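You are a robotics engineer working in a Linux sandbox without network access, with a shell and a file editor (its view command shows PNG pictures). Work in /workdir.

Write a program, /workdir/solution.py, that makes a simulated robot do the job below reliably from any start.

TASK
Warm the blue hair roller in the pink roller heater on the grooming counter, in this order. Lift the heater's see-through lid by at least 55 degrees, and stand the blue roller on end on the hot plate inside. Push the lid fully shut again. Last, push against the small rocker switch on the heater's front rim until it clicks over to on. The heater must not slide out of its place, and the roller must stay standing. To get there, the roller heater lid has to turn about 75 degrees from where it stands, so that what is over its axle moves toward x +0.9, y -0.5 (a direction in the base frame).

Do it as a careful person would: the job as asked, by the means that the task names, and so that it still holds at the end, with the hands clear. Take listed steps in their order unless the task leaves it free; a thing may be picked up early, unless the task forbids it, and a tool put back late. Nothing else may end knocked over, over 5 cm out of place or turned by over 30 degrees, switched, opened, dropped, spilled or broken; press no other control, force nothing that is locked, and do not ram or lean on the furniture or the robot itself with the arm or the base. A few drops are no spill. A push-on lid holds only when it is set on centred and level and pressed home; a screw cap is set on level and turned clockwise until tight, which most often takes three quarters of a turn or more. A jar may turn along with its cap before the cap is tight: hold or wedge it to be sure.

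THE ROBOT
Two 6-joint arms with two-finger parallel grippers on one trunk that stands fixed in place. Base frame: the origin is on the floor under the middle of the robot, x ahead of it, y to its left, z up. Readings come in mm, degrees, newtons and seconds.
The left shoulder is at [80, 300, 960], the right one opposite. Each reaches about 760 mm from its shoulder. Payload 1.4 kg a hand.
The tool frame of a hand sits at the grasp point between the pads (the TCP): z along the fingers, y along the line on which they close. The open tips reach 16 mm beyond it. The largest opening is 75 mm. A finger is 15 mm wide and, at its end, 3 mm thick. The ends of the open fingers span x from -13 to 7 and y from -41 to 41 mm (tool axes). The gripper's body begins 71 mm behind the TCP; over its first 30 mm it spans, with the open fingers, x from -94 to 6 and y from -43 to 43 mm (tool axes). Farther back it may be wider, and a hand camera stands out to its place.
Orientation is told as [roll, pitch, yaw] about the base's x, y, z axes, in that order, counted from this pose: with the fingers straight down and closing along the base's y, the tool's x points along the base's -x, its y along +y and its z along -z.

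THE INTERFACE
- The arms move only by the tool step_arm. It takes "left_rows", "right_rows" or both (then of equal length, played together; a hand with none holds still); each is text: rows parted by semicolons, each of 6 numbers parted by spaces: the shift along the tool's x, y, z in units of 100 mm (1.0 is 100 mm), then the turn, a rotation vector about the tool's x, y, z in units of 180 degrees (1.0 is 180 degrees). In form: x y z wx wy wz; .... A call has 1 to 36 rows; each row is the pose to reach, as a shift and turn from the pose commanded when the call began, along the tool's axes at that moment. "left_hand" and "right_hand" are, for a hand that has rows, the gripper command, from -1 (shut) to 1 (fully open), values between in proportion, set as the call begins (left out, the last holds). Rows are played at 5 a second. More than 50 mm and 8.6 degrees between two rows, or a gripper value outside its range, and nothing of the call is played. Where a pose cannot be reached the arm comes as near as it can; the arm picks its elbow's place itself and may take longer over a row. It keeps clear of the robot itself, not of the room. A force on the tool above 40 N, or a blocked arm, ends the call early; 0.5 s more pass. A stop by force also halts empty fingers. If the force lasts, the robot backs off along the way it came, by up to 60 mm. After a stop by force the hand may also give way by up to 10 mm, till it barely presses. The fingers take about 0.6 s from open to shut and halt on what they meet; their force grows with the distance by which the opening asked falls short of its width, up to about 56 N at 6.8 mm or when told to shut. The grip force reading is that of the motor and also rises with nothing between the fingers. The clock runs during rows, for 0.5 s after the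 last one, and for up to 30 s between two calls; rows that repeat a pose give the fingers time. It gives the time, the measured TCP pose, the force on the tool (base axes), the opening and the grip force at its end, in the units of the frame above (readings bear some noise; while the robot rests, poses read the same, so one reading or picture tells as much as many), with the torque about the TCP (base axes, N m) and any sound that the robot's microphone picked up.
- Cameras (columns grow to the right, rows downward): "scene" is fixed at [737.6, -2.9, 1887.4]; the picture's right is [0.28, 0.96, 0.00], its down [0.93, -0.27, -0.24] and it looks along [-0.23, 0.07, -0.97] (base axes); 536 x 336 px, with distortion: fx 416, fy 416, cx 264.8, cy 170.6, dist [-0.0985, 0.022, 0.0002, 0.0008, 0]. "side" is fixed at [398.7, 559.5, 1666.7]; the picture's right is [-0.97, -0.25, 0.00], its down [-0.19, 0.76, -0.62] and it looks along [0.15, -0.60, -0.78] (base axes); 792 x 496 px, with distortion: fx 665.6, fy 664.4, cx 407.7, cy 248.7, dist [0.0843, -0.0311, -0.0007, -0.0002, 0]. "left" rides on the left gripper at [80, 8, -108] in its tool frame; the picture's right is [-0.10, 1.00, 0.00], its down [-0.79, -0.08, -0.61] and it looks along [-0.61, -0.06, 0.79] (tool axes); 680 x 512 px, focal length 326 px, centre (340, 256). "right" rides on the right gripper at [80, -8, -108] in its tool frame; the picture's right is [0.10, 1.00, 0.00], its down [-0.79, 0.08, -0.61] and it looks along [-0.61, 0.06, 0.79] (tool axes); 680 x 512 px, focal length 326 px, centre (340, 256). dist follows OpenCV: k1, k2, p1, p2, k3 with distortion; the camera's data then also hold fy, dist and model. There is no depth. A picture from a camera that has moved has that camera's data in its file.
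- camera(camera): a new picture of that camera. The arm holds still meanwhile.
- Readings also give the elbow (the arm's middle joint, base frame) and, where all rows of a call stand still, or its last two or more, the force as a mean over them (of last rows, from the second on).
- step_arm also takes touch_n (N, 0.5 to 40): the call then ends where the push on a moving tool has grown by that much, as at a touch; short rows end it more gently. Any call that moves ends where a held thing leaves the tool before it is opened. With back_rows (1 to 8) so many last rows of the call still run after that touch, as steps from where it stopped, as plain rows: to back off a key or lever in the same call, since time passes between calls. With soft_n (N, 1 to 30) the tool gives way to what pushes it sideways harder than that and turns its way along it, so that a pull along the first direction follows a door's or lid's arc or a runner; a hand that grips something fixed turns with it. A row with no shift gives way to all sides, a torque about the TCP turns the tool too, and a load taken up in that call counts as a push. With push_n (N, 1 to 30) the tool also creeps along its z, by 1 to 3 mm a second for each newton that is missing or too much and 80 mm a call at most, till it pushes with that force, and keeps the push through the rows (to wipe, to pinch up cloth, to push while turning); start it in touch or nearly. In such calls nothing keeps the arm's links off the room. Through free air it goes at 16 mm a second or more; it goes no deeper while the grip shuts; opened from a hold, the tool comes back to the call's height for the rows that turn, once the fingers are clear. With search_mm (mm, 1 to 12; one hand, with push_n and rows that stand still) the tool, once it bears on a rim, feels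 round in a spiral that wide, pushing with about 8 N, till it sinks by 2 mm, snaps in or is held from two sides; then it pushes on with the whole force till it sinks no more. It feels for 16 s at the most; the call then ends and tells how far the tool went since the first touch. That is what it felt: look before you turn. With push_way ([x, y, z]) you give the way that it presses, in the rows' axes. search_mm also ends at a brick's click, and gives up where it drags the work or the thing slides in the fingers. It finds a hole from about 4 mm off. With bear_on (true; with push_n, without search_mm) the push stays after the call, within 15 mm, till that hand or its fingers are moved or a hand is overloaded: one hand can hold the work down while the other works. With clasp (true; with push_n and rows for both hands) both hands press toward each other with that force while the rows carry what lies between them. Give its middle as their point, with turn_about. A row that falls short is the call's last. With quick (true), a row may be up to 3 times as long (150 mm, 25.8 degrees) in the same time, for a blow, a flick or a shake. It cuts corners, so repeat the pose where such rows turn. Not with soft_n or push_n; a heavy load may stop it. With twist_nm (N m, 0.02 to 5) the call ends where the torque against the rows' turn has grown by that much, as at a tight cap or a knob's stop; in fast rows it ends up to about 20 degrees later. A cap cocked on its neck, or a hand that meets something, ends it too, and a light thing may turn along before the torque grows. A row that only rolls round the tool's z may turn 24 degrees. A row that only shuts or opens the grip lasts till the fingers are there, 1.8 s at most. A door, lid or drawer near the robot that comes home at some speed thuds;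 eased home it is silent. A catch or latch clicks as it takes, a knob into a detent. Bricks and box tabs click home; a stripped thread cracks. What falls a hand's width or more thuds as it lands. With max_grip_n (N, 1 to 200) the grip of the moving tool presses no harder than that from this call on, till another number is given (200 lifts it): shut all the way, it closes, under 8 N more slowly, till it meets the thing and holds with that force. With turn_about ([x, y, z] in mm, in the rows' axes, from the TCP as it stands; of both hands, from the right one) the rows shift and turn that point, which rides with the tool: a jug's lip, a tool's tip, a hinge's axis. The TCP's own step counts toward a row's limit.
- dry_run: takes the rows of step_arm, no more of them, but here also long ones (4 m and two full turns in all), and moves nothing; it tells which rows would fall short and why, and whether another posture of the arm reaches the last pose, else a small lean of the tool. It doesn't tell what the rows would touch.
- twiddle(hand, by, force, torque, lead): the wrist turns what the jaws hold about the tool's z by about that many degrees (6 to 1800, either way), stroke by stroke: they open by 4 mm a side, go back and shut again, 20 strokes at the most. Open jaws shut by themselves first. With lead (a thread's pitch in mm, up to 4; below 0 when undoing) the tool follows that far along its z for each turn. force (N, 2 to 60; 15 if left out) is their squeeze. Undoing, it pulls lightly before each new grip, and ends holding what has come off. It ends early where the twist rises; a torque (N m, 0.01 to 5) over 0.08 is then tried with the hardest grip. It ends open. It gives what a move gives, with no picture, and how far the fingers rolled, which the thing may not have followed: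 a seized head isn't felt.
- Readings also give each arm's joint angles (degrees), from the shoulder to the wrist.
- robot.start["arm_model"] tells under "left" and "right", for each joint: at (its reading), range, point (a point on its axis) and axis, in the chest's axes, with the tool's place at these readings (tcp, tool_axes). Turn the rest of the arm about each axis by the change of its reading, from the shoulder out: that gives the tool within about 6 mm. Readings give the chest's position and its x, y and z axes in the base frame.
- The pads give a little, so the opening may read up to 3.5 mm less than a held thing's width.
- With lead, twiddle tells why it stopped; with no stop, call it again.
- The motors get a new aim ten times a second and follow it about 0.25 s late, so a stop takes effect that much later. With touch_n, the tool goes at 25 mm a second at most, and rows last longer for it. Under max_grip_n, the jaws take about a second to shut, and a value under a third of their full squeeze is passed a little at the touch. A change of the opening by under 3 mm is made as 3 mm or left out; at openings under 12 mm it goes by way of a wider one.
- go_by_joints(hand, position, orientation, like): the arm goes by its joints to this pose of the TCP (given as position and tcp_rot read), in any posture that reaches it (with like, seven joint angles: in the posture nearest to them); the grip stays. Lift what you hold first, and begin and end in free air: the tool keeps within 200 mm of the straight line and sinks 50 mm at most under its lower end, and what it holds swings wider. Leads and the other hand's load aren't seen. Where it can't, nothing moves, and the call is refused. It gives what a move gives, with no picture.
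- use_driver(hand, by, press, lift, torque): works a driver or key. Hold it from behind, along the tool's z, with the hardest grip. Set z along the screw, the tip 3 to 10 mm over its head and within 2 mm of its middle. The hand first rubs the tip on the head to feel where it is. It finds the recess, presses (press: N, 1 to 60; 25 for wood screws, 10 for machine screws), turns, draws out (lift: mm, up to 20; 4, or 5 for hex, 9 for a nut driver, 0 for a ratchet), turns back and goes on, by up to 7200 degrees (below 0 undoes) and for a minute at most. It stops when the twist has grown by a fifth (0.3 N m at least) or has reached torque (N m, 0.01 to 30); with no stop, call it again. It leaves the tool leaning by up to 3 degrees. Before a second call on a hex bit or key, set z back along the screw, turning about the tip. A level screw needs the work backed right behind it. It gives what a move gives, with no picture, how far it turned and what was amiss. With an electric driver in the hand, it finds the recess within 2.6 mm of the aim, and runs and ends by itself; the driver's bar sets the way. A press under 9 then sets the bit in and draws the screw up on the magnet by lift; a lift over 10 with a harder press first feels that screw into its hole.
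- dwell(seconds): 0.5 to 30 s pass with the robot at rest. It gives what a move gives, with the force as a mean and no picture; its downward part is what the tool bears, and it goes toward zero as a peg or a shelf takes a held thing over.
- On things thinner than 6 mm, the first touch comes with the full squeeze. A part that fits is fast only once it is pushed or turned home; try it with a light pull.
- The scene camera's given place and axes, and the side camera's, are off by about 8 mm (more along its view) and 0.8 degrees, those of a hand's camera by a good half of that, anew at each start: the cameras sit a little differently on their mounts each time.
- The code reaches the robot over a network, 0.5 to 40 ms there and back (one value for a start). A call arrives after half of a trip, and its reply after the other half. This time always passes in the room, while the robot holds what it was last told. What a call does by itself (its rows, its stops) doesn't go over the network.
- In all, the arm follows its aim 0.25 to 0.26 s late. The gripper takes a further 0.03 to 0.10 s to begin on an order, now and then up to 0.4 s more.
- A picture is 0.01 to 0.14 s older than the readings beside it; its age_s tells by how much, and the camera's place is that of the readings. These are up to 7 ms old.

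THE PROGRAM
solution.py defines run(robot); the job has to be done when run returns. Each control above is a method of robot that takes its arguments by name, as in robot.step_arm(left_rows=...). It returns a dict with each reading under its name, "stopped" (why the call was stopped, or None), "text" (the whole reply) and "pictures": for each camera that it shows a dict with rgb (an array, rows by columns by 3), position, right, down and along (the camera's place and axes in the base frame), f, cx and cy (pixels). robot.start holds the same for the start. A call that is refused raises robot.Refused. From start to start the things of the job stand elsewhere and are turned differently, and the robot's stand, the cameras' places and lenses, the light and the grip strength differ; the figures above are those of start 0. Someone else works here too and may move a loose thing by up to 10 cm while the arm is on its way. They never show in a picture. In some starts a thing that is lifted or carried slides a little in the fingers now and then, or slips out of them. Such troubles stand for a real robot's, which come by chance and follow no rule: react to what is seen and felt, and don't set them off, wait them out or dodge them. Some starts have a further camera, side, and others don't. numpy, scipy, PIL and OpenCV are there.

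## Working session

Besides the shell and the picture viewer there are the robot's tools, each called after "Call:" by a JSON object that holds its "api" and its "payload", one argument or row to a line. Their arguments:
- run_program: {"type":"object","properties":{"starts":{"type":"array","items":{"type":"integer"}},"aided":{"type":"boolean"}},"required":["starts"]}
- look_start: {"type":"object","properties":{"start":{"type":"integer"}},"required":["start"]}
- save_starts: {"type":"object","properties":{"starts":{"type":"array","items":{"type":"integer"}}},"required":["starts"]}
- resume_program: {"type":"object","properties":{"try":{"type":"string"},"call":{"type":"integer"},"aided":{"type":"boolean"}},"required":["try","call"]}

Start 0 reads:
t: 0.0
left_position: [394.1, 300.7, 891.6]
left_tcp_rot: [-0.4, 0.7, 0.0]
left_contact_force: [-0.4, -0.3, 1.0]
left_ft_torque: [-0.03, -0.03, 0.03]
left_width: 75.1
left_finger_force: 0.0
left_joint angles: [-0.3, 26.4, 0.0, 92.4, 61.9, 89.6, -0.3]
left_elbow: [196.9, 300.8, 1196.1]
right_position: [397.1, -299.8, 884.1]
right_tcp_rot: [0.3, 0.0, 0.2]
right_contact_force: [-0.1, -0.5, 0.3]
right_ft_torque: [-0.02, -0.03, 0.01]
right_width: 75.1
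right_finger_force: 0.0
right_joint angles: [-0.1, 26.8, 0.0, 93.3, 59.9, 89.7, -0.3]
right_elbow: [199.0, -300.0, 1196.1]
chest position: [-0.2, 0.0, 959.9]
chest axes: [[1.0, 0.0, 0.0], [0.0, 1.0, 0.0], [0.0, 0.0, 1.0]]
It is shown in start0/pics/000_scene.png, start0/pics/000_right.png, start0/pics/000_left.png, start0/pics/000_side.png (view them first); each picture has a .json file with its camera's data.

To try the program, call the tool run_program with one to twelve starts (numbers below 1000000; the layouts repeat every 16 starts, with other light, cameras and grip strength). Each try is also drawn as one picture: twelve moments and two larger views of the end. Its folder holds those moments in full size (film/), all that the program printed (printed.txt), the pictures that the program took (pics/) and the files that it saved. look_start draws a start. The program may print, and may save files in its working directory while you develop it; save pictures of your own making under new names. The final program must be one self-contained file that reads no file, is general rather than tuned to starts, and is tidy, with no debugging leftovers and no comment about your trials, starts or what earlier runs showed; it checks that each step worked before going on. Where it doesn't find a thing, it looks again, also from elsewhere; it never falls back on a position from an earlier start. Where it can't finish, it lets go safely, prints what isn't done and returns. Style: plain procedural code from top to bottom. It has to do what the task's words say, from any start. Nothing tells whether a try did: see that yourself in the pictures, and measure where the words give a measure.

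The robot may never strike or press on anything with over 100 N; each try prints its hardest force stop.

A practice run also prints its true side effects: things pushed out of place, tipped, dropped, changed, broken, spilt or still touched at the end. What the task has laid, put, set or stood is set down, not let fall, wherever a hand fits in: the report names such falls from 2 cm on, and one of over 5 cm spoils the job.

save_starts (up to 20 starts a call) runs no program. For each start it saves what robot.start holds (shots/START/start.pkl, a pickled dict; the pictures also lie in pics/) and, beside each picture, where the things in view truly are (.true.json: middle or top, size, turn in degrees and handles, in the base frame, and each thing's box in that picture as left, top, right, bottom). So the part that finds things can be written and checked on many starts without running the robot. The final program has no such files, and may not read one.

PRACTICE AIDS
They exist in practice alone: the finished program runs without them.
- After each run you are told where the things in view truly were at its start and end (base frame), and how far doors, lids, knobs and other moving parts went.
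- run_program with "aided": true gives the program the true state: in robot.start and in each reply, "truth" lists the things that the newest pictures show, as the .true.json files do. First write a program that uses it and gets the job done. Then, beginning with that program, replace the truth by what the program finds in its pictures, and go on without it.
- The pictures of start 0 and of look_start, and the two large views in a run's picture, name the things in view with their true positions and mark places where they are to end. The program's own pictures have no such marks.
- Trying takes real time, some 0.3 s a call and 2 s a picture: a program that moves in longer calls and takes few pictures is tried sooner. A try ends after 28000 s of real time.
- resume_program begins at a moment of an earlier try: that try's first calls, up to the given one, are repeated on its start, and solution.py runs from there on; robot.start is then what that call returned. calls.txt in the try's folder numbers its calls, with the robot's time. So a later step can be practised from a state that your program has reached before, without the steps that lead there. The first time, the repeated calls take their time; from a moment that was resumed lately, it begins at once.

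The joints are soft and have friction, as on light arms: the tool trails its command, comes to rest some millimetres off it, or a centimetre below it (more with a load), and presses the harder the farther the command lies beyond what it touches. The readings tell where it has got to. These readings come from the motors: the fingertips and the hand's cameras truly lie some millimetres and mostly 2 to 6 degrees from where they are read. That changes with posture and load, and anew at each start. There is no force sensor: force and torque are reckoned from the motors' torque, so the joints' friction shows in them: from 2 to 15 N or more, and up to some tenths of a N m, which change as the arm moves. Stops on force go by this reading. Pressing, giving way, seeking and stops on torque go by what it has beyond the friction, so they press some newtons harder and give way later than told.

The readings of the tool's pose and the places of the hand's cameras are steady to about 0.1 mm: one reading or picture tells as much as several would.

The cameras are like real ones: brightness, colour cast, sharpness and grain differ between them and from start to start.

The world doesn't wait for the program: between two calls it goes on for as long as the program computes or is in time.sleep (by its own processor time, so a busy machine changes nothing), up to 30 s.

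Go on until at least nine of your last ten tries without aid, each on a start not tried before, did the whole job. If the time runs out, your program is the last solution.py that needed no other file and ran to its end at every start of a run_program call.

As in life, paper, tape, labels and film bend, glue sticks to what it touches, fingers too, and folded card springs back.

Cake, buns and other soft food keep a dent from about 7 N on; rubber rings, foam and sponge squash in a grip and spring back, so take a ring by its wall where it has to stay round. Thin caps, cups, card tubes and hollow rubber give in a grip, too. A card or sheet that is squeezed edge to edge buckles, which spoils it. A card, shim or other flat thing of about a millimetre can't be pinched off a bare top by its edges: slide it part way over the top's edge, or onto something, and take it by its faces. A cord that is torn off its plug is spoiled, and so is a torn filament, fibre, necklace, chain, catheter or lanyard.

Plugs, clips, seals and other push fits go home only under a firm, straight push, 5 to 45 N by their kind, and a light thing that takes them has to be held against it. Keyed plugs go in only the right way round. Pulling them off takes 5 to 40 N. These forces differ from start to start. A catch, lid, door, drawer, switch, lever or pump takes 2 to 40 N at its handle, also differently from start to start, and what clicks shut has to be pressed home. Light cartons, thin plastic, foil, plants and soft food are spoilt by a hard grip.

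```bash
cd /workdir; ls -laR . | head -50; cat start0/pics/*.json; nproc; python3 -V; python3 -c "import cv2, scipy, numpy; print(cv2.__version__, scipy.__version__, numpy.__version__)"; pip list 2>/dev/null
```

```text
.:
total 16
drwxr-xr-x  4 agent agent 4096 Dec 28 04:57 .
drwxr-xr-x 22 root  root  4096 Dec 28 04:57 ..
drwxr-xr-x  2 agent agent 4096 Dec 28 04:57 pics
drwxr-xr-x  3 agent agent 4096 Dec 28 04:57 start0

./pics:
total 8
drwxr-xr-x 2 agent agent 4096 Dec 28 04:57 .
drwxr-xr-x 4 agent agent 4096 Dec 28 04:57 ..

./start0:
total 12
drwxr-xr-x 3 agent agent 4096 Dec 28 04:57 .
drwxr-xr-x 4 agent agent 4096 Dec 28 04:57 ..
drwxr-xr-x 2 agent agent 4096 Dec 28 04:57 pics

./start0/pics:
total 1820
drwxr-xr-x 2 agent agent   4096 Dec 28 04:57 .
drwxr-xr-x 3 agent agent   4096 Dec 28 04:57 ..
-rw-r--r-- 1 agent agent    198 Jan  1  1970 000_left.json
-rw-r--r-- 1 agent agent 408683 Jan  1  1970 000_left.png
-rw-r--r-- 1 agent agent    196 Jan  1  1970 000_right.json
-rw-r--r-- 1 agent agent 508024 Jan  1  1970 000_right.png
-rw-r--r-- 1 agent agent    269 Jan  1  1970 000_scene.json
-rw-r--r-- 1 agent agent 277131 Jan  1  1970 000_scene.png
-rw-r--r-- 1 agent agent    276 Jan  1  1970 000_side.json
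-rw-r--r-- 1 agent agent 635735 Jan  1  1970 000_side.png
{"position": [315.6, 309.7, 1000.5], "right": [0.0974, 0.9952, -0.0093], "down": [0.7946, -0.0721, 0.6028], "along": [0.5993, -0.0661, -0.7978], "f": 325.9, "cx": 340.0, "cy": 256.0, "age_s": 0.105}{"position": [317.3, -308.5, 992.2], "right": [-0.1013, 0.9949, 0.0048], "down": [0.7876, 0.0772, 0.6114], "along": [0.6079, 0.0657, -0.7913], "f": 325.9, "cx": 340.0, "cy": 256.0, "age_s": 0.096}{"position": [737.6, -2.9, 1887.4], "right": [0.278, 0.9606, 0.0], "down": [0.9319, -0.2697, -0.2426], "along": [-0.233, 0.0674, -0.9701], "f": 416.0, "cx": 264.8, "cy": 170.6, "fy": 416.0, "dist": [-0.0985, 0.022, 0.0002, 0.0008, 0], "model": "radial", "age_s": 0.101}{"position": [398.7, 559.5, 1666.7], "right": [-0.9695, -0.2452, 0.0], "down": [-0.192, 0.7592, -0.6219], "along": [0.1525, -0.6029, -0.7831], "f": 665.6, "cx": 407.7, "cy": 248.7, "fy": 664.4, "dist": [0.0843, -0.0311, -0.0007, -0.0002, 0], "model": "radial", "age_s": 0.108}2
Python 3.13.15
4.12.0 1.16.1 2.3.5
```

View /workdir/start0/pics/000_scene.png

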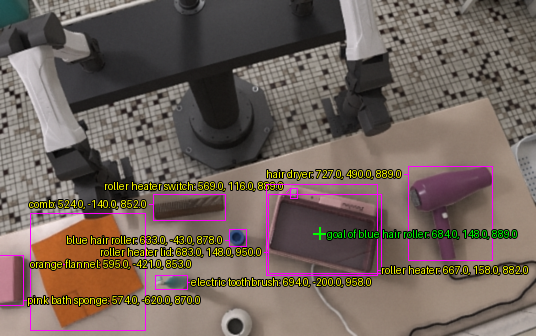

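View /workdir/start0/pics/000_side.png

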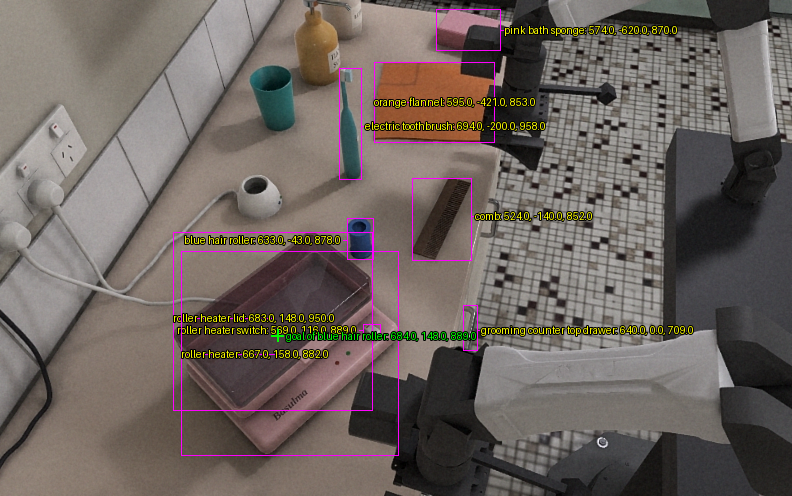

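View /workdir/start0/pics/000_left.png

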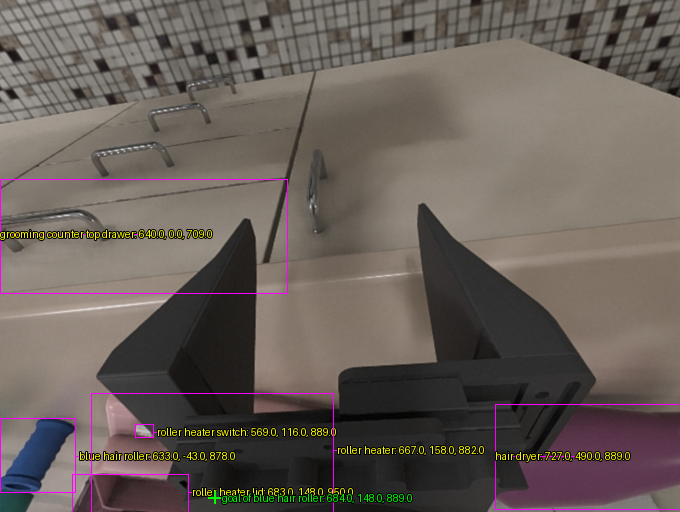

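View /workdir/start0/pics/000_right.png

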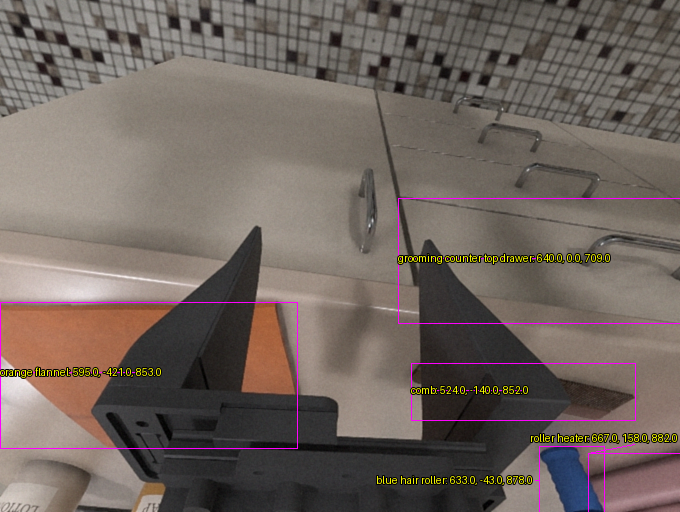

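Call:
{"api": "save_starts", "payload": {
  "starts": [0,1,2,3,4,5,6,7,8,9,10,11,12,13,14,15]
}}

```text
shots/0: start.pkl, pics/000_scene.true.json, pics/000_right.true.json, pics/000_left.true.json, pics/000_side.true.json
shots/1: start.pkl, pics/000_scene.true.json, pics/000_right.true.json, pics/000_left.true.json, pics/000_side.true.json
shots/2: start.pkl, pics/000_scene.true.json, pics/000_right.true.json, pics/000_left.true.json, pics/000_side.true.json
shots/3: start.pkl, pics/000_scene.true.json, pics/000_right.true.json, pics/000_left.true.json, pics/000_side.true.json
shots/4: start.pkl, pics/000_scene.true.json, pics/000_right.true.json, pics/000_left.true.json, pics/000_side.true.json
shots/5: start.pkl, pics/000_scene.true.json, pics/000_right.true.json, pics/000_left.true.json, pics/000_side.true.json
shots/6: start.pkl, pics/000_scene.true.json, pics/000_right.true.json, pics/000_left.true.json, pics/000_side.true.json
shots/7: start.pkl, pics/000_scene.true.json, pics/000_right.true.json, pics/000_left.true.json, pics/000_side.true.json
shots/8: start.pkl, pics/000_scene.true.json, pics/000_right.true.json, pics/000_left.true.json, pics/000_side.true.json
shots/9: start.pkl, pics/000_scene.true.json, pics/000_right.true.json, pics/000_left.true.json, pics/000_side.true.json
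shots/10: start.pkl, pics/000_scene.true.json, pics/000_right.true.json, pics/000_left.true.json, pics/000_side.true.json
shots/11: start.pkl, pics/000_scene.true.json, pics/000_right.true.json, pics/000_left.true.json, pics/000_side.true.json
shots/12: start.pkl, pics/000_scene.true.json, pics/000_right.true.json, pics/000_left.true.json, pics/000_side.true.json
shots/13: start.pkl, pics/000_scene.true.json, pics/000_right.true.json, pics/000_left.true.json, pics/000_side.true.json
shots/14: start.pkl, pics/000_scene.true.json, pics/000_right.true.json, pics/000_left.true.json, pics/000_side.true.json
shots/15: start.pkl, pics/000_scene.true.json, pics/000_right.true.json, pics/000_left.true.json, pics/000_side.true.json
```

```bash
cd /workdir; ls shots/0 shots/0/pics; cat shots/0/pics/000_side.true.json; echo; python3 -c "
import pickle, pprint
s=pickle.load(open('shots/0/start.pkl','rb'))
for k,v in s.items():
    if k=='pictures':
        for c,p in v.items(): print(c,{a:(b.shape if a=='rgb' else b) for a,b in p.items()})
    else: print(k, repr(v))
"
```

```text
shots/0:
pics
start.pkl

shots/0/pics:
000_left.json
000_left.png
000_left.true.json
000_right.json
000_right.png
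000_right.true.json
000_scene.json
000_scene.png
000_scene.true.json
000_side.json
000_side.png
000_side.true.json
{"time_s": 0.0, "things": [{"name": "roller heater lid", "centre": [683.0, 148.0, 950.0], "handles": [[620.0, 184.0, 937.0]], "moves": "turns", "axis": [0.5, 0.87, 0.0], "pivot": [740.0, 116.0, 916.0], "now": -0.0, "shut_open": [0.0, 95.0], "box": [173, 232, 372, 410]}, {"name": "blue hair roller", "centre": [633.0, -43.0, 878.0], "size": [36.0, 36.0, 57.0], "yaw": -76.0, "tilt": 0, "foot_top_z": [850.0, 907.0], "box": [347, 218, 373, 259]}, {"name": "roller heater hot plate", "top": [684.0, 148.0, 889.0], "size": [216.0, 112.0], "yaw": -120.0}, {"name": "roller heater switch", "centre": [569.0, 116.0, 889.0], "handles": [[570.0, 116.0, 892.0]], "moves": "turns", "axis": [-0.5, -0.87, 0.0], "pivot": [568.0, 116.0, 885.0], "now": -12.0, "shut_open": [-12.0, 12.0], "box": [363, 324, 380, 338]}, {"name": "comb", "centre": [524.0, -140.0, 852.0], "size": [175.0, 40.0, 4.0], "yaw": -98.0, "tilt": 0, "foot_top_z": [850.0, 854.0], "box": [412, 178, 471, 260]}, {"name": "orange flannel", "centre": [595.0, -421.0, 853.0], "corners": [[722.0, -506.0, 853.0], [680.0, -292.0, 853.0], [464.0, -334.0, 853.0], [506.0, -548.0, 853.0]], "top_z": 854.0, "own_corners": [[464.0, -334.0, 853.0], [506.0, -548.0, 853.0], [722.0, -506.0, 853.0], [680.0, -292.0, 853.0]], "lies_open": 1.0, "box": [374, 62, 494, 142]}, {"name": "roller heater", "centre": [667.0, 158.0, 882.0], "size": [240.0, 170.0, 65.0], "yaw": -120.0, "tilt": 0, "foot_top_z": [850.0, 915.0], "box": [181, 251, 398, 455]}, {"name": "electric toothbrush", "centre": [694.0, -200.0, 958.0], "size": [29.0, 29.0, 217.0], "yaw": -90.0, "tilt": 0, "foot_top_z": [850.0, 1067.0], "box": [339, 68, 361, 179]}, {"name": "hair dryer",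 "centre": [727.0, 490.0, 889.0], "size": [190.0, 204.0, 81.0], "yaw": -90.0, "tilt": 0, "foot_top_z": [848.0, 930.0], "handles": [[774.0, 436.0, 874.0]]}, {"name": "pink bath sponge", "centre": [574.0, -620.0, 870.0], "corners": [[633.0, -594.0, 878.0], [528.0, -576.0, 875.0], [515.0, -646.0, 878.0], [620.0, -664.0, 875.0]], "top_z": 890.0, "box": [436, 9, 500, 50]}, {"name": "grooming counter top drawer", "centre": [640.0, 0.0, 709.0], "handles": [[446.0, 0.0, 735.0]], "moves": "slides", "axis": [-1.0, 0.0, 0.0], "now": 0.0, "shut_open": [0.0, 336.0], "box": [463, 305, 477, 350]}]}
stopped None
text 't: 0.0\nleft_position: [394.1, 300.7, 891.6]\nleft_tcp_rot: [-0.4, 0.7, 0.0]\nleft_contact_force: [-0.4, -0.3, 1.0]\nleft_ft_torque: [-0.03, -0.03, 0.03]\nleft_width: 75.1\nleft_finger_force: 0.0\nleft_joint angles: [-0.3, 26.4, 0.0, 92.4, 61.9, 89.6, -0.3]\nleft_elbow: [196.9, 300.8, 1196.1]\nright_position: [397.1, -299.8, 884.1]\nright_tcp_rot: [0.3, 0.0, 0.2]\nright_contact_force: [-0.1, -0.5, 0.3]\nright_ft_torque: [-0.02, -0.03, 0.01]\nright_width: 75.1\nright_finger_force: 0.0\nright_joint angles: [-0.1, 26.8, 0.0, 93.3, 59.9, 89.7, -0.3]\nright_elbow: [199.0, -300.0, 1196.1]\nchest position: [-0.2, 0.0, 959.9]\nchest axes: [[1.0, 0.0, 0.0], [0.0, 1.0, 0.0], [0.0, 0.0, 1.0]]'
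t 0.0
left_position [394.1, 300.7, 891.6]
left_tcp_rot [-0.4, 0.7, 0.0]
left_contact_force [-0.4, -0.3, 1.0]
left_ft_torque [-0.03, -0.03, 0.03]
left_width 75.1
left_finger_force 0.0
left_joint angles [-0.3, 26.4, 0.0, 92.4, 61.9, 89.6, -0.3]
left_elbow [196.9, 300.8, 1196.1]
right_position [397.1, -299.8, 884.1]
right_tcp_rot [0.3, 0.0, 0.2]
right_contact_force [-0.1, -0.5, 0.3]
right_ft_torque [-0.02, -0.03, 0.01]
right_width 75.1
right_finger_force 0.0
right_joint angles [-0.1, 26.8, 0.0, 93.3, 59.9, 89.7, -0.3]
right_elbow [199.0, -300.0, 1196.1]
chest position [-0.2, 0.0, 959.9]
chest axes [[1.0, 0.0, 0.0], [0.0, 1.0, 0.0], [0.0, 0.0, 1.0]]
scene {'position': array([ 737.6,   -2.9, 1887.4]), 'right': array([0.278 , 0.9606, 0.    ]), 'down': array([ 0.9319, -0.2697, -0.2426]), 'along': array([-0.233 ,  0.0674, -0.9701]), 'f': 416.0, 'cx': 264.8, 'cy': 170.6, 'fy': 416.0, 'dist': array([-0.0985,  0.022 ,  0.0002,  0.0008,  0.    ]), 'model': 'radial', 'age_s': 0.101, 'rgb': (336, 536, 3)}
right {'position': array([ 317.3, -308.5,  992.2]), 'right': array([-0.1013,  0.9949,  0.0048]), 'down': array([0.7876, 0.0772, 0.6114]), 'along': array([ 0.6079,  0.0657, -0.7913]), 'f': 325.9, 'cx': 340.0, 'cy': 256.0, 'age_s': 0.096, 'rgb': (512, 680, 3)}
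left {'position': array([ 315.6,  309.7, 1000.5]), 'right': array([ 0.0974,  0.9952, -0.0093]), 'down': array([ 0.7946, -0.0721,  0.6028]), 'along': array([ 0.5993, -0.0661, -0.7978]), 'f': 325.9, 'cx': 340.0, 'cy': 256.0, 'age_s': 0.105, 'rgb': (512, 680, 3)}
side {'position': array([ 398.7,  559.5, 1666.7]), 'right': array([-0.9695, -0.2452,  0.    ]), 'down': array([-0.192 ,  0.7592, -0.6219]), 'along': array([ 0.1525, -0.6029, -0.7831]), 'f': 665.6, 'cx': 407.7, 'cy': 248.7, 'fy': 664.4, 'dist': array([ 0.0843, -0.0311, -0.0007, -0.0002,  0.    ]), 'model': 'radial', 'age_s': 0.108, 'rgb': (496, 792, 3)}
arm_model {'left': {'at': [-0.26, 26.4, 0.0, 92.36, 61.92, 89.58, -0.29], 'range': [[-148.0, 173.0], [-88.0, 118.0], [0.0, 0.0], [2.0, 175.0], [-88.0, 88.0], [2.0, 178.0], [-118.0, 118.0]], 'point': [[60.0, 300.0, -40.9], [80.0, 300.1, 0.0], [80.0, 300.1, 0.0], [197.4, 300.6, 236.5], [441.0, 301.7, 171.2], [479.6, 301.9, 96.7], [439.7, 301.5, 61.9]], 'axis': [[0.0, 0.0, -1.0], [-0.0046, 1.0, 0.0], [0.0, 0.0, 0.0], [-0.0046, 1.0, 0.0], [-0.0046, 1.0, 0.0], [0.9999, 0.0046, -0.0119], [0.0119, 0.0074, 0.9999]], 'slides': [False, False, False, False, False, False, False], 'tcp': [394.2, 300.5, -68.6], 'tool_axes': [[-0.9999, 0.0004, 0.0119], [0.0003, 1.0, -0.0074], [-0.0119, -0.0074, -0.9999]]}, 'right': {'at': [-0.09, 26.85, 0.0, 93.29, 59.89, 89.72, -0.3], 'range': [[-148.0, 173.0], [-88.0, 118.0], [0.0, 0.0], [2.0, 175.0], [-88.0, 88.0], [2.0, 178.0], [-118.0, 118.0]], 'point': [[60.0, -300.0, -40.9], [80.0, -300.0, 0.0], [80.0, -300.0, 0.0], [199.2, -300.2, 235.5], [441.2, -300.6, 164.4], [480.7, -300.6, 90.4], [441.2, -300.4, 55.1]], 'axis': [[0.0, 0.0, 1.0], [0.0015, 1.0, 0.0], [0.0, 0.0, 0.0], [0.0015, 1.0, 0.0], [0.0015, 1.0, 0.0], [-1.0, 0.0015, 0.0006], [-0.0006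, 0.0049, -1.0]], 'slides': [False, False, False, False, False, False, False], 'tcp': [397.1, -299.9, -75.9], 'tool_axes': [[-1.0, -0.0037, 0.0006], [-0.0037, 1.0, 0.0049], [-0.0006, 0.0049, -1.0]]}}
```

```bash
cd /workdir; cat > tools_truth.py <<'E'
import json,pickle,glob
def truth(s):
    d={}
    for f in sorted(glob.glob(f'shots/{s}/pics/*.true.json')):
        for t in json.load(open(f))['things']:
            d[t['name']]=t
    return d
def start(s): return pickle.load(open(f'shots/{s}/start.pkl','rb'))
E
python3 -c "
from tools_truth import *
for s in range(16):
    d=truth(s); st=start(s)
    print('==',s, list(st['pictures']), st['chest position'], st['left_position'], st['right_position'], st['pictures']['scene']['position'], st['pictures']['scene']['rgb'].shape)
    for n,t in d.items():
        if 'roller' in n: print('   ',{k:v for k,v in t.items() if k not in('box','moves')})
    print('     others', [(n,t.get('centre'),t.get('size')) for n,t in d.items() if 'roller' not in n])
"
```

```text
== 0 ['scene', 'right', 'left', 'side'] [-0.2, 0.0, 959.9] [394.1, 300.7, 891.6] [397.1, -299.8, 884.1] [ 737.6   -2.9 1887.4] (336, 536, 3)
    {'name': 'roller heater lid', 'centre': [683.0, 148.0, 950.0], 'handles': [[620.0, 184.0, 937.0]], 'axis': [0.5, 0.87, 0.0], 'pivot': [740.0, 116.0, 916.0], 'now': -0.0, 'shut_open': [0.0, 95.0]}
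    {'name': 'blue hair roller', 'centre': [633.0, -43.0, 878.0], 'size': [36.0, 36.0, 57.0], 'yaw': -76.0, 'tilt': 0, 'foot_top_z': [850.0, 907.0]}
    {'name': 'roller heater hot plate', 'top': [684.0, 148.0, 889.0], 'size': [216.0, 112.0], 'yaw': -120.0}
    {'name': 'roller heater switch', 'centre': [569.0, 116.0, 889.0], 'handles': [[570.0, 116.0, 892.0]], 'axis': [-0.5, -0.87, 0.0], 'pivot': [568.0, 116.0, 885.0], 'now': -12.0, 'shut_open': [-12.0, 12.0]}
    {'name': 'roller heater', 'centre': [667.0, 158.0, 882.0], 'size': [240.0, 170.0, 65.0], 'yaw': -120.0, 'tilt': 0, 'foot_top_z': [850.0, 915.0]}
     others [('comb', [524.0, -140.0, 852.0], [175.0, 40.0, 4.0]), ('orange flannel', [595.0, -421.0, 853.0], None), ('electric toothbrush', [694.0, -200.0, 958.0], [29.0, 29.0, 217.0]), ('hair dryer', [727.0, 490.0, 889.0], [190.0, 204.0, 81.0]), ('pink bath sponge', [574.0, -620.0, 870.0], None), ('grooming counter top drawer', [640.0, 0.0, 709.0], None)]
== 1 ['scene', 'right', 'left', 'side'] [-0.0, -0.1, 960.0] [397.1, 299.7, 884.8] [396.7, -300.4, 884.0] [ 281.9   48.4 1853.9] (336, 536, 3)
    {'name': 'roller heater lid', 'centre': [683.0, 48.0, 950.0], 'handles': [[620.0, 84.0, 937.0]], 'axis': [0.5, 0.87, 0.0], 'pivot': [740.0, 16.0, 916.0], 'now': -0.0, 'shut_open': [0.0, 95.0]}
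    {'name': 'blue hair roller', 'centre': [620.0, -212.0, 878.0], 'size': [36.0, 36.0, 57.0], 'yaw': 153.0, 'tilt': 0, 'foot_top_z': [850.0, 907.0]}
    {'name': 'roller heater hot plate', 'top': [684.0, 48.0, 889.0], 'size': [216.0, 112.0], 'yaw': -120.0}
    {'name': 'roller heater switch', 'centre': [569.0, 16.0, 889.0], 'handles': [[570.0, 16.0, 892.0]], 'axis': [-0.5, -0.87, 0.0], 'pivot': [568.0, 16.0, 885.0], 'now': -12.0, 'shut_open': [-12.0, 12.0]}
    {'name': 'roller heater', 'centre': [667.0, 58.0, 882.0], 'size': [240.0, 170.0, 65.0], 'yaw': -120.0, 'tilt': 0, 'foot_top_z': [850.0, 915.0]}
     others [('comb', [524.0, -240.0, 852.0], [175.0, 40.0, 4.0]), ('hair dryer', [727.0, 390.0, 889.0], [190.0, 204.0, 81.0]), ('orange flannel', [595.0, -521.0, 853.0], None), ('electric toothbrush', [694.0, -300.0, 958.0], [29.0, 29.0, 217.0]), ('hair dryer switch', [724.0, 342.0, 904.0], None), ('grooming counter top drawer', [640.0, -100.0, 709.0], None), ('toothbrush charger', [824.0, -200.0, 871.0], [72.0, 72.0, 42.0]), ('grooming counter left door', [485.0, 364.0, 458.0], None)]
== 2 ['scene', 'right', 'left', 'side'] [-0.1, 0.1, 959.9] [396.7, 300.2, 885.5] [397.5, -300.2, 884.6] [ 749.6  184.2 1896.5] (336, 536, 3)
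    {'name': 'roller heater lid', 'centre': [733.0, 98.0, 950.0], 'handles': [[670.0, 134.0, 937.0]], 'axis': [0.5, 0.87, 0.0], 'pivot': [790.0, 66.0, 916.0], 'now': -0.0, 'shut_open': [0.0, 95.0]}
    {'name': 'blue hair roller', 'centre': [691.0, -125.0, 878.0], 'size': [36.0, 36.0, 57.0], 'yaw': -167.0, 'tilt': 0, 'foot_top_z': [850.0, 907.0]}
    {'name': 'roller heater hot plate', 'top': [734.0, 98.0, 889.0], 'size': [216.0, 112.0], 'yaw': -120.0}
    {'name': 'roller heater switch', 'centre': [619.0, 66.0, 889.0], 'handles': [[620.0, 66.0, 892.0]], 'axis': [-0.5, -0.87, 0.0], 'pivot': [618.0, 66.0, 885.0], 'now': -12.0, 'shut_open': [-12.0, 12.0]}
    {'name': 'roller heater', 'centre': [717.0, 108.0, 882.0], 'size': [240.0, 170.0, 65.0], 'yaw': -120.0, 'tilt': 0, 'foot_top_z': [850.0, 915.0]}
     others [('comb', [574.0, -190.0, 852.0], [175.0, 40.0, 4.0]), ('orange flannel', [645.0, -471.0, 853.0], None), ('electric toothbrush', [744.0, -250.0, 958.0], [29.0, 29.0, 217.0]), ('hair dryer', [777.0, 440.0, 889.0], [190.0, 204.0, 81.0]), ('grooming counter top drawer', [690.0, -50.0, 709.0], None), ('pink bath sponge', [624.0, -670.0, 870.0], None)]
== 3 ['scene', 'right', 'left', 'side'] [-0.2, -0.1, 960.0] [393.6, 303.0, 891.2] [398.4, -297.6, 885.8] [ 549.2   68.7 1900. ] (336, 536, 3)
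    {'name': 'roller heater lid', 'centre': [683.0, 98.0, 950.0], 'handles': [[620.0, 134.0, 937.0]], 'axis': [0.5, 0.87, 0.0], 'pivot': [740.0, 66.0, 916.0], 'now': -0.0, 'shut_open': [0.0, 95.0]}
    {'name': 'blue hair roller', 'centre': [620.0, -189.0, 878.0], 'size': [36.0, 36.0, 57.0], 'yaw': -149.0, 'tilt': 0, 'foot_top_z': [850.0, 907.0]}
    {'name': 'roller heater hot plate', 'top': [684.0, 98.0, 889.0], 'size': [216.0, 112.0], 'yaw': -120.0}
    {'name': 'roller heater switch', 'centre': [569.0, 66.0, 889.0], 'handles': [[570.0, 66.0, 892.0]], 'axis': [-0.5, -0.87, 0.0], 'pivot': [568.0, 66.0, 885.0], 'now': -12.0, 'shut_open': [-12.0, 12.0]}
    {'name': 'roller heater', 'centre': [667.0, 108.0, 882.0], 'size': [240.0, 170.0, 65.0], 'yaw': -120.0, 'tilt': 0, 'foot_top_z': [850.0, 915.0]}
     others [('comb', [524.0, -190.0, 852.0], [175.0, 40.0, 4.0]), ('orange flannel', [595.0, -471.0, 853.0], None), ('electric toothbrush', [694.0, -250.0, 958.0], [29.0, 29.0, 217.0]), ('hair dryer', [727.0, 440.0, 889.0], [190.0, 204.0, 81.0]), ('hair dryer switch', [724.0, 392.0, 904.0], None), ('grooming counter top drawer', [640.0, -50.0, 709.0], None), ('pink bath sponge', [574.0, -670.0, 870.0], None)]
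== 4 ['scene', 'right', 'left', 'side'] [0.2, -0.0, 959.9] [397.3, 298.2, 885.2] [397.8, -301.6, 884.3] [ 304.6  186.  1839.4] (336, 536, 3)
    {'name': 'roller heater lid', 'centre': [683.0, 98.0, 950.0], 'handles': [[620.0, 134.0, 937.0]], 'axis': [0.5, 0.87, 0.0], 'pivot': [740.0, 66.0, 916.0], 'now': -0.0, 'shut_open': [0.0, 95.0]}
    {'name': 'blue hair roller', 'centre': [632.0, -143.0, 878.0], 'size': [36.0, 36.0, 57.0], 'yaw': 15.0, 'tilt': 0, 'foot_top_z': [850.0, 907.0]}
    {'name': 'roller heater hot plate', 'top': [684.0, 98.0, 889.0], 'size': [216.0, 112.0], 'yaw': -120.0}
    {'name': 'roller heater switch', 'centre': [569.0, 66.0, 889.0], 'handles': [[570.0, 66.0, 892.0]], 'axis': [-0.5, -0.87, 0.0], 'pivot': [568.0, 66.0, 885.0], 'now': -12.0, 'shut_open': [-12.0, 12.0]}
    {'name': 'roller heater', 'centre': [667.0, 108.0, 882.0], 'size': [240.0, 170.0, 65.0], 'yaw': -120.0, 'tilt': 0, 'foot_top_z': [850.0, 915.0]}
     others [('comb', [524.0, -190.0, 852.0], [175.0, 40.0, 4.0]), ('orange flannel', [595.0, -471.0, 853.0], None), ('electric toothbrush', [694.0, -250.0, 958.0], [29.0, 29.0, 217.0]), ('hair dryer', [727.0, 440.0, 889.0], [190.0, 204.0, 81.0]), ('grooming counter top drawer', [640.0, -50.0, 709.0], None), ('pink bath sponge', [574.0, -670.0, 870.0], None)]
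== 5 ['scene', 'right', 'left', 'side'] [0.0, -0.0, 960.3] [399.1, 303.1, 885.3] [397.6, -302.8, 884.4] [ 709.9  179.1 1905.6] (336, 536, 3)
    {'name': 'roller heater lid', 'centre': [733.0, 48.0, 950.0], 'handles': [[670.0, 84.0, 937.0]], 'axis': [0.5, 0.87, 0.0], 'pivot': [790.0, 16.0, 916.0], 'now': -0.0, 'shut_open': [0.0, 95.0]}
    {'name': 'blue hair roller', 'centre': [673.0, -276.0, 878.0], 'size': [36.0, 36.0, 57.0], 'yaw': 63.0, 'tilt': 0, 'foot_top_z': [850.0, 907.0]}
    {'name': 'roller heater hot plate', 'top': [734.0, 48.0, 889.0], 'size': [216.0, 112.0], 'yaw': -120.0}
    {'name': 'roller heater switch', 'centre': [619.0, 16.0, 889.0], 'handles': [[620.0, 16.0, 892.0]], 'axis': [-0.5, -0.87, 0.0], 'pivot': [618.0, 16.0, 885.0], 'now': -12.0, 'shut_open': [-12.0, 12.0]}
    {'name': 'roller heater', 'centre': [717.0, 58.0, 882.0], 'size': [240.0, 170.0, 65.0], 'yaw': -120.0, 'tilt': 0, 'foot_top_z': [850.0, 915.0]}
     others [('comb', [574.0, -240.0, 852.0], [175.0, 40.0, 4.0]), ('orange flannel', [645.0, -521.0, 853.0], None), ('hair dryer', [777.0, 390.0, 889.0], [190.0, 204.0, 81.0]), ('electric toothbrush', [744.0, -300.0, 958.0], [29.0, 29.0, 217.0]), ('hair dryer switch', [774.0, 342.0, 904.0], None), ('grooming counter top drawer', [690.0, -100.0, 709.0], None)]
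== 6 ['scene', 'right', 'left', 'side'] [0.1, 0.0, 960.0] [397.9, 300.8, 885.3] [397.5, -302.2, 884.5] [ 742.8   16.9 1919.8] (336, 536, 3)
    {'name': 'roller heater lid', 'centre': [733.0, 98.0, 950.0], 'handles': [[670.0, 134.0, 937.0]], 'axis': [0.5, 0.87, 0.0], 'pivot': [790.0, 66.0, 916.0], 'now': -0.0, 'shut_open': [0.0, 95.0]}
    {'name': 'blue hair roller', 'centre': [649.0, -200.0, 878.0], 'size': [36.0, 36.0, 57.0], 'yaw': 112.0, 'tilt': 0, 'foot_top_z': [850.0, 907.0]}
    {'name': 'roller heater hot plate', 'top': [734.0, 98.0, 889.0], 'size': [216.0, 112.0], 'yaw': -120.0}
    {'name': 'roller heater switch', 'centre': [619.0, 66.0, 889.0], 'handles': [[620.0, 66.0, 892.0]], 'axis': [-0.5, -0.87, 0.0], 'pivot': [618.0, 66.0, 885.0], 'now': -12.0, 'shut_open': [-12.0, 12.0]}
    {'name': 'roller heater', 'centre': [717.0, 108.0, 882.0], 'size': [240.0, 170.0, 65.0], 'yaw': -120.0, 'tilt': 0, 'foot_top_z': [850.0, 915.0]}
     others [('comb', [574.0, -190.0, 852.0], [175.0, 40.0, 4.0]), ('orange flannel', [645.0, -471.0, 853.0], None), ('hair dryer', [777.0, 440.0, 889.0], [190.0, 204.0, 81.0]), ('electric toothbrush', [744.0, -250.0, 958.0], [29.0, 29.0, 217.0]), ('hair dryer switch', [774.0, 392.0, 904.0], None), ('grooming counter top drawer', [690.0, -50.0, 709.0], None), ('pink bath sponge', [624.0, -670.0, 870.0], None)]
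== 7 ['scene', 'right', 'left', 'side'] [0.0, -0.0, 960.1] [397.6, 300.5, 885.4] [397.5, -297.5, 884.1] [ 748.4 -150.3 1902.7] (336, 536, 3)
    {'name': 'roller heater lid', 'centre': [733.0, 48.0, 950.0], 'handles': [[670.0, 84.0, 937.0]], 'axis': [0.5, 0.87, 0.0], 'pivot': [790.0, 16.0, 916.0], 'now': -0.0, 'shut_open': [0.0, 95.0]}
    {'name': 'blue hair roller', 'centre': [645.0, -143.0, 878.0], 'size': [36.0, 36.0, 57.0], 'yaw': -47.0, 'tilt': 0, 'foot_top_z': [850.0, 907.0]}
    {'name': 'roller heater hot plate', 'top': [734.0, 48.0, 889.0], 'size': [216.0, 112.0], 'yaw': -120.0}
    {'name': 'roller heater switch', 'centre': [619.0, 16.0, 889.0], 'handles': [[620.0, 16.0, 892.0]], 'axis': [-0.5, -0.87, 0.0], 'pivot': [618.0, 16.0, 885.0], 'now': -12.0, 'shut_open': [-12.0, 12.0]}
    {'name': 'roller heater', 'centre': [717.0, 58.0, 882.0], 'size': [240.0, 170.0, 65.0], 'yaw': -120.0, 'tilt': 0, 'foot_top_z': [850.0, 915.0]}
     others [('comb', [574.0, -240.0, 852.0], [175.0, 40.0, 4.0]), ('orange flannel', [645.0, -521.0, 853.0], None), ('hair dryer', [777.0, 390.0, 889.0], [190.0, 204.0, 81.0]), ('electric toothbrush', [744.0, -300.0, 958.0], [29.0, 29.0, 217.0]), ('hair dryer switch', [774.0, 342.0, 904.0], None), ('grooming counter top drawer', [690.0, -100.0, 709.0], None)]
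== 8 ['scene', 'right', 'left', 'side'] [0.0, -0.1, 959.9] [396.9, 302.7, 885.2] [397.0, -299.3, 884.2] [ 581.1   67.2 1902.7] (336, 536, 3)
    {'name': 'roller heater lid', 'centre': [683.0, 148.0, 950.0], 'handles': [[620.0, 184.0, 937.0]], 'axis': [0.5, 0.87, 0.0], 'pivot': [740.0, 116.0, 916.0], 'now': -0.0, 'shut_open': [0.0, 95.0]}
    {'name': 'blue hair roller', 'centre': [643.0, -131.0, 878.0], 'size': [36.0, 36.0, 57.0], 'yaw': -101.0, 'tilt': 0, 'foot_top_z': [850.0, 907.0]}
    {'name': 'roller heater hot plate', 'top': [684.0, 148.0, 889.0], 'size': [216.0, 112.0], 'yaw': -120.0}
    {'name': 'roller heater switch', 'centre': [569.0, 116.0, 889.0], 'handles': [[570.0, 116.0, 892.0]], 'axis': [-0.5, -0.87, 0.0], 'pivot': [568.0, 116.0, 885.0], 'now': -12.0, 'shut_open': [-12.0, 12.0]}
    {'name': 'roller heater', 'centre': [667.0, 158.0, 882.0], 'size': [240.0, 170.0, 65.0], 'yaw': -120.0, 'tilt': 0, 'foot_top_z': [850.0, 915.0]}
     others [('comb', [524.0, -140.0, 852.0], [175.0, 40.0, 4.0]), ('orange flannel', [595.0, -421.0, 853.0], None), ('electric toothbrush', [694.0, -200.0, 958.0], [29.0, 29.0, 217.0]), ('hair dryer', [727.0, 490.0, 889.0], [190.0, 204.0, 81.0]), ('pink bath sponge', [574.0, -620.0, 870.0], None), ('grooming counter top drawer', [640.0, 0.0, 709.0], None)]
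== 9 ['scene', 'right', 'left', 'side'] [-0.0, -0.2, 959.9] [397.5, 299.7, 885.3] [397.6, -302.9, 884.6] [ 709.    87.2 1918.6] (336, 536, 3)
    {'name': 'roller heater lid', 'centre': [733.0, 98.0, 950.0], 'handles': [[670.0, 134.0, 937.0]], 'axis': [0.5, 0.87, 0.0], 'pivot': [790.0, 66.0, 916.0], 'now': -0.0, 'shut_open': [0.0, 95.0]}
    {'name': 'blue hair roller', 'centre': [688.0, -195.0, 878.0], 'size': [36.0, 36.0, 57.0], 'yaw': 92.0, 'tilt': 0, 'foot_top_z': [850.0, 907.0]}
    {'name': 'roller heater hot plate', 'top': [734.0, 98.0, 889.0], 'size': [216.0, 112.0], 'yaw': -120.0}
    {'name': 'roller heater switch', 'centre': [619.0, 66.0, 889.0], 'handles': [[620.0, 66.0, 892.0]], 'axis': [-0.5, -0.87, 0.0], 'pivot': [618.0, 66.0, 885.0], 'now': -12.0, 'shut_open': [-12.0, 12.0]}
    {'name': 'roller heater', 'centre': [717.0, 108.0, 882.0], 'size': [240.0, 170.0, 65.0], 'yaw': -120.0, 'tilt': 0, 'foot_top_z': [850.0, 915.0]}
     others [('comb', [574.0, -190.0, 852.0], [175.0, 40.0, 4.0]), ('orange flannel', [645.0, -471.0, 853.0], None), ('electric toothbrush', [744.0, -250.0, 958.0], [29.0, 29.0, 217.0]), ('hair dryer', [777.0, 440.0, 889.0], [190.0, 204.0, 81.0]), ('grooming counter top drawer', [690.0, -50.0, 709.0], None), ('pink bath sponge', [624.0, -670.0, 870.0], None)]
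== 10 ['scene', 'right', 'left', 'side'] [-0.2, -0.0, 960.0] [398.9, 300.2, 885.7] [398.1, -300.1, 884.7] [ 813.3  160.7 1849.5] (336, 536, 3)
    {'name': 'roller heater lid', 'centre': [683.0, 148.0, 950.0], 'handles': [[620.0, 184.0, 937.0]], 'axis': [0.5, 0.87, 0.0], 'pivot': [740.0, 116.0, 916.0], 'now': -0.0, 'shut_open': [0.0, 95.0]}
    {'name': 'blue hair roller', 'centre': [613.0, -133.0, 878.0], 'size': [36.0, 36.0, 57.0], 'yaw': 106.0, 'tilt': 0, 'foot_top_z': [850.0, 907.0]}
    {'name': 'roller heater hot plate', 'top': [684.0, 148.0, 889.0], 'size': [216.0, 112.0], 'yaw': -120.0}
    {'name': 'roller heater switch', 'centre': [569.0, 116.0, 889.0], 'handles': [[570.0, 116.0, 892.0]], 'axis': [-0.5, -0.87, 0.0], 'pivot': [568.0, 116.0, 885.0], 'now': -12.0, 'shut_open': [-12.0, 12.0]}
    {'name': 'roller heater', 'centre': [667.0, 158.0, 882.0], 'size': [240.0, 170.0, 65.0], 'yaw': -120.0, 'tilt': 0, 'foot_top_z': [850.0, 915.0]}
     others [('comb', [524.0, -140.0, 852.0], [175.0, 40.0, 4.0]), ('orange flannel', [595.0, -421.0, 853.0], None), ('electric toothbrush', [694.0, -200.0, 958.0], [29.0, 29.0, 217.0]), ('hair dryer', [727.0, 490.0, 889.0], [190.0, 204.0, 81.0]), ('hair dryer switch', [724.0, 442.0, 904.0], None), ('pink bath sponge', [574.0, -620.0, 870.0], None), ('grooming counter top drawer', [640.0, 0.0, 709.0], None)]
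== 11 ['scene', 'right', 'left', 'side'] [-0.1, -0.1, 960.0] [397.0, 297.1, 884.6] [394.3, -301.9, 884.4] [ 419.5  218.8 1862.3] (336, 536, 3)
    {'name': 'roller heater lid', 'centre': [683.0, 48.0, 950.0], 'handles': [[620.0, 84.0, 937.0]], 'axis': [0.5, 0.87, 0.0], 'pivot': [740.0, 16.0, 916.0], 'now': -0.0, 'shut_open': [0.0, 95.0]}
    {'name': 'blue hair roller', 'centre': [640.0, -160.0, 878.0], 'size': [36.0, 36.0, 57.0], 'yaw': 167.0, 'tilt': 0, 'foot_top_z': [850.0, 907.0]}
    {'name': 'roller heater hot plate', 'top': [684.0, 48.0, 889.0], 'size': [216.0, 112.0], 'yaw': -120.0}
    {'name': 'roller heater switch', 'centre': [569.0, 16.0, 889.0], 'handles': [[570.0, 16.0, 892.0]], 'axis': [-0.5, -0.87, 0.0], 'pivot': [568.0, 16.0, 885.0], 'now': -12.0, 'shut_open': [-12.0, 12.0]}
    {'name': 'roller heater', 'centre': [667.0, 58.0, 882.0], 'size': [240.0, 170.0, 65.0], 'yaw': -120.0, 'tilt': 0, 'foot_top_z': [850.0, 915.0]}
     others [('comb', [524.0, -240.0, 852.0], [175.0, 40.0, 4.0]), ('hair dryer', [727.0, 390.0, 889.0], [190.0, 204.0, 81.0]), ('orange flannel', [595.0, -521.0, 853.0], None), ('electric toothbrush', [694.0, -300.0, 958.0], [29.0, 29.0, 217.0]), ('hair dryer switch', [724.0, 342.0, 904.0], None), ('grooming counter top drawer', [640.0, -100.0, 709.0], None), ('grooming counter left door', [485.0, 364.0, 458.0], None), ('toothbrush charger', [824.0, -200.0, 871.0], [72.0, 72.0, 42.0])]
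== 12 ['scene', 'right', 'left', 'side'] [0.1, -0.2, 960.0] [396.3, 297.3, 884.3] [396.4, -300.7, 884.2] [ 669.7   93.5 1891.6] (336, 536, 3)
    {'name': 'roller heater lid', 'centre': [683.0, 98.0, 950.0], 'handles': [[620.0, 134.0, 937.0]], 'axis': [0.5, 0.87, 0.0], 'pivot': [740.0, 66.0, 916.0], 'now': -0.0, 'shut_open': [0.0, 95.0]}
    {'name': 'blue hair roller', 'centre': [607.0, -135.0, 878.0], 'size': [36.0, 36.0, 57.0], 'yaw': 14.0, 'tilt': 0, 'foot_top_z': [850.0, 907.0]}
    {'name': 'roller heater hot plate', 'top': [684.0, 98.0, 889.0], 'size': [216.0, 112.0], 'yaw': -120.0}
    {'name': 'roller heater switch', 'centre': [569.0, 66.0, 889.0], 'handles': [[570.0, 66.0, 892.0]], 'axis': [-0.5, -0.87, 0.0], 'pivot': [568.0, 66.0, 885.0], 'now': -12.0, 'shut_open': [-12.0, 12.0]}
    {'name': 'roller heater', 'centre': [667.0, 108.0, 882.0], 'size': [240.0, 170.0, 65.0], 'yaw': -120.0, 'tilt': 0, 'foot_top_z': [850.0, 915.0]}
     others [('comb', [524.0, -190.0, 852.0], [175.0, 40.0, 4.0]), ('orange flannel', [595.0, -471.0, 853.0], None), ('electric toothbrush', [694.0, -250.0, 958.0], [29.0, 29.0, 217.0]), ('hair dryer', [727.0, 440.0, 889.0], [190.0, 204.0, 81.0]), ('hair dryer switch', [724.0, 392.0, 904.0], None), ('grooming counter top drawer', [640.0, -50.0, 709.0], None), ('pink bath sponge', [574.0, -670.0, 870.0], None)]
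== 13 ['scene', 'right', 'left', 'side'] [0.0, -0.1, 959.9] [398.7, 301.3, 886.5] [398.7, -300.6, 885.6] [ 271.4    8.6 1855.5] (336, 536, 3)
    {'name': 'roller heater lid', 'centre': [733.0, 48.0, 950.0], 'handles': [[670.0, 84.0, 937.0]], 'axis': [0.5, 0.87, 0.0], 'pivot': [790.0, 16.0, 916.0], 'now': -0.0, 'shut_open': [0.0, 95.0]}
    {'name': 'blue hair roller', 'centre': [672.0, -276.0, 878.0], 'size': [36.0, 36.0, 57.0], 'yaw': 118.0, 'tilt': 0, 'foot_top_z': [850.0, 907.0]}
    {'name': 'roller heater hot plate', 'top': [734.0, 48.0, 889.0], 'size': [216.0, 112.0], 'yaw': -120.0}
    {'name': 'roller heater switch', 'centre': [619.0, 16.0, 889.0], 'handles': [[620.0, 16.0, 892.0]], 'axis': [-0.5, -0.87, 0.0], 'pivot': [618.0, 16.0, 885.0], 'now': -12.0, 'shut_open': [-12.0, 12.0]}
    {'name': 'roller heater', 'centre': [717.0, 58.0, 882.0], 'size': [240.0, 170.0, 65.0], 'yaw': -120.0, 'tilt': 0, 'foot_top_z': [850.0, 915.0]}
     others [('comb', [574.0, -240.0, 852.0], [175.0, 40.0, 4.0]), ('orange flannel', [645.0, -521.0, 853.0], None), ('hair dryer', [777.0, 390.0, 889.0], [190.0, 204.0, 81.0]), ('electric toothbrush', [744.0, -300.0, 958.0], [29.0, 29.0, 217.0]), ('hair dryer switch', [774.0, 342.0, 904.0], None), ('grooming counter top drawer', [690.0, -100.0, 709.0], None)]
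== 14 ['scene', 'right', 'left', 'side'] [0.0, 0.1, 960.0] [398.1, 298.9, 885.0] [396.7, -302.7, 884.1] [ 620.4   20.8 1903.9] (336, 536, 3)
    {'name': 'roller heater lid', 'centre': [683.0, 148.0, 950.0], 'handles': [[620.0, 184.0, 937.0]], 'axis': [0.5, 0.87, 0.0], 'pivot': [740.0, 116.0, 916.0], 'now': -0.0, 'shut_open': [0.0, 95.0]}
    {'name': 'blue hair roller', 'centre': [619.0, -90.0, 878.0], 'size': [36.0, 36.0, 57.0], 'yaw': -136.0, 'tilt': 0, 'foot_top_z': [850.0, 907.0]}
    {'name': 'roller heater hot plate', 'top': [684.0, 148.0, 889.0], 'size': [216.0, 112.0], 'yaw': -120.0}
    {'name': 'roller heater switch', 'centre': [569.0, 116.0, 889.0], 'handles': [[570.0, 116.0, 892.0]], 'axis': [-0.5, -0.87, 0.0], 'pivot': [568.0, 116.0, 885.0], 'now': -12.0, 'shut_open': [-12.0, 12.0]}
    {'name': 'roller heater', 'centre': [667.0, 158.0, 882.0], 'size': [240.0, 170.0, 65.0], 'yaw': -120.0, 'tilt': 0, 'foot_top_z': [850.0, 915.0]}
     others [('comb', [524.0, -140.0, 852.0], [175.0, 40.0, 4.0]), ('orange flannel', [595.0, -421.0, 853.0], None), ('electric toothbrush', [694.0, -200.0, 958.0], [29.0, 29.0, 217.0]), ('hair dryer', [727.0, 490.0, 889.0], [190.0, 204.0, 81.0]), ('pink bath sponge', [574.0, -620.0, 870.0], None), ('grooming counter top drawer', [640.0, 0.0, 709.0], None)]
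== 15 ['scene', 'right', 'left', 'side'] [0.1, -0.1, 959.9] [398.1, 300.4, 885.5] [397.2, -299.3, 884.3] [ 573.4  279.2 2221.3] (336, 536, 3)
    {'name': 'roller heater lid', 'centre': [683.0, 148.0, 950.0], 'handles': [[620.0, 184.0, 937.0]], 'axis': [0.5, 0.87, 0.0], 'pivot': [740.0, 116.0, 916.0], 'now': -0.0, 'shut_open': [0.0, 95.0]}
    {'name': 'blue hair roller', 'centre': [645.0, -106.0, 878.0], 'size': [36.0, 36.0, 57.0], 'yaw': 151.0, 'tilt': 0, 'foot_top_z': [850.0, 907.0]}
    {'name': 'roller heater hot plate', 'top': [684.0, 148.0, 889.0], 'size': [216.0, 112.0], 'yaw': -120.0}
    {'name': 'roller heater switch', 'centre': [569.0, 116.0, 889.0], 'handles': [[570.0, 116.0, 892.0]], 'axis': [-0.5, -0.87, 0.0], 'pivot': [568.0, 116.0, 885.0], 'now': -12.0, 'shut_open': [-12.0, 12.0]}
    {'name': 'roller heater', 'centre': [667.0, 158.0, 882.0], 'size': [240.0, 170.0, 65.0], 'yaw': -120.0, 'tilt': 0, 'foot_top_z': [850.0, 915.0]}
     others [('comb', [524.0, -140.0, 852.0], [175.0, 40.0, 4.0]), ('orange flannel', [595.0, -421.0, 853.0], None), ('electric toothbrush', [694.0, -200.0, 958.0], [29.0, 29.0, 217.0]), ('hair dryer', [727.0, 490.0, 889.0], [190.0, 204.0, 81.0]), ('pink bath sponge', [574.0, -620.0, 870.0], None), ('grooming counter top drawer', [640.0, 0.0, 709.0], None)]
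```

```bash
cd /workdir; mkdir -p v; python3 -c "
from tools_truth import *
import cv2, numpy as np
for cam,(w,h) in (('scene',(536,336)),('side',(594,372))):
  for half in range(2):
    ims=[]
    for s in range(half*8,half*8+8):
        p=start(s)['pictures'].get(cam)
        im=cv2.resize(p['rgb'],(w,h)) if p else np.zeros((h,w,3),np.uint8)
        im=im.copy(); cv2.putText(im,str(s),(5,25),0,0.9,(255,255,0),2); ims.append(im)
    ims.append(ims[0]*0)
    cv2.imwrite(f'v/{cam}{half}.png',np.vstack([np.hstack(ims[i*3:i*3+3]) for i in range(3)])[...,::-1])
"
```

```text
(no output)
```

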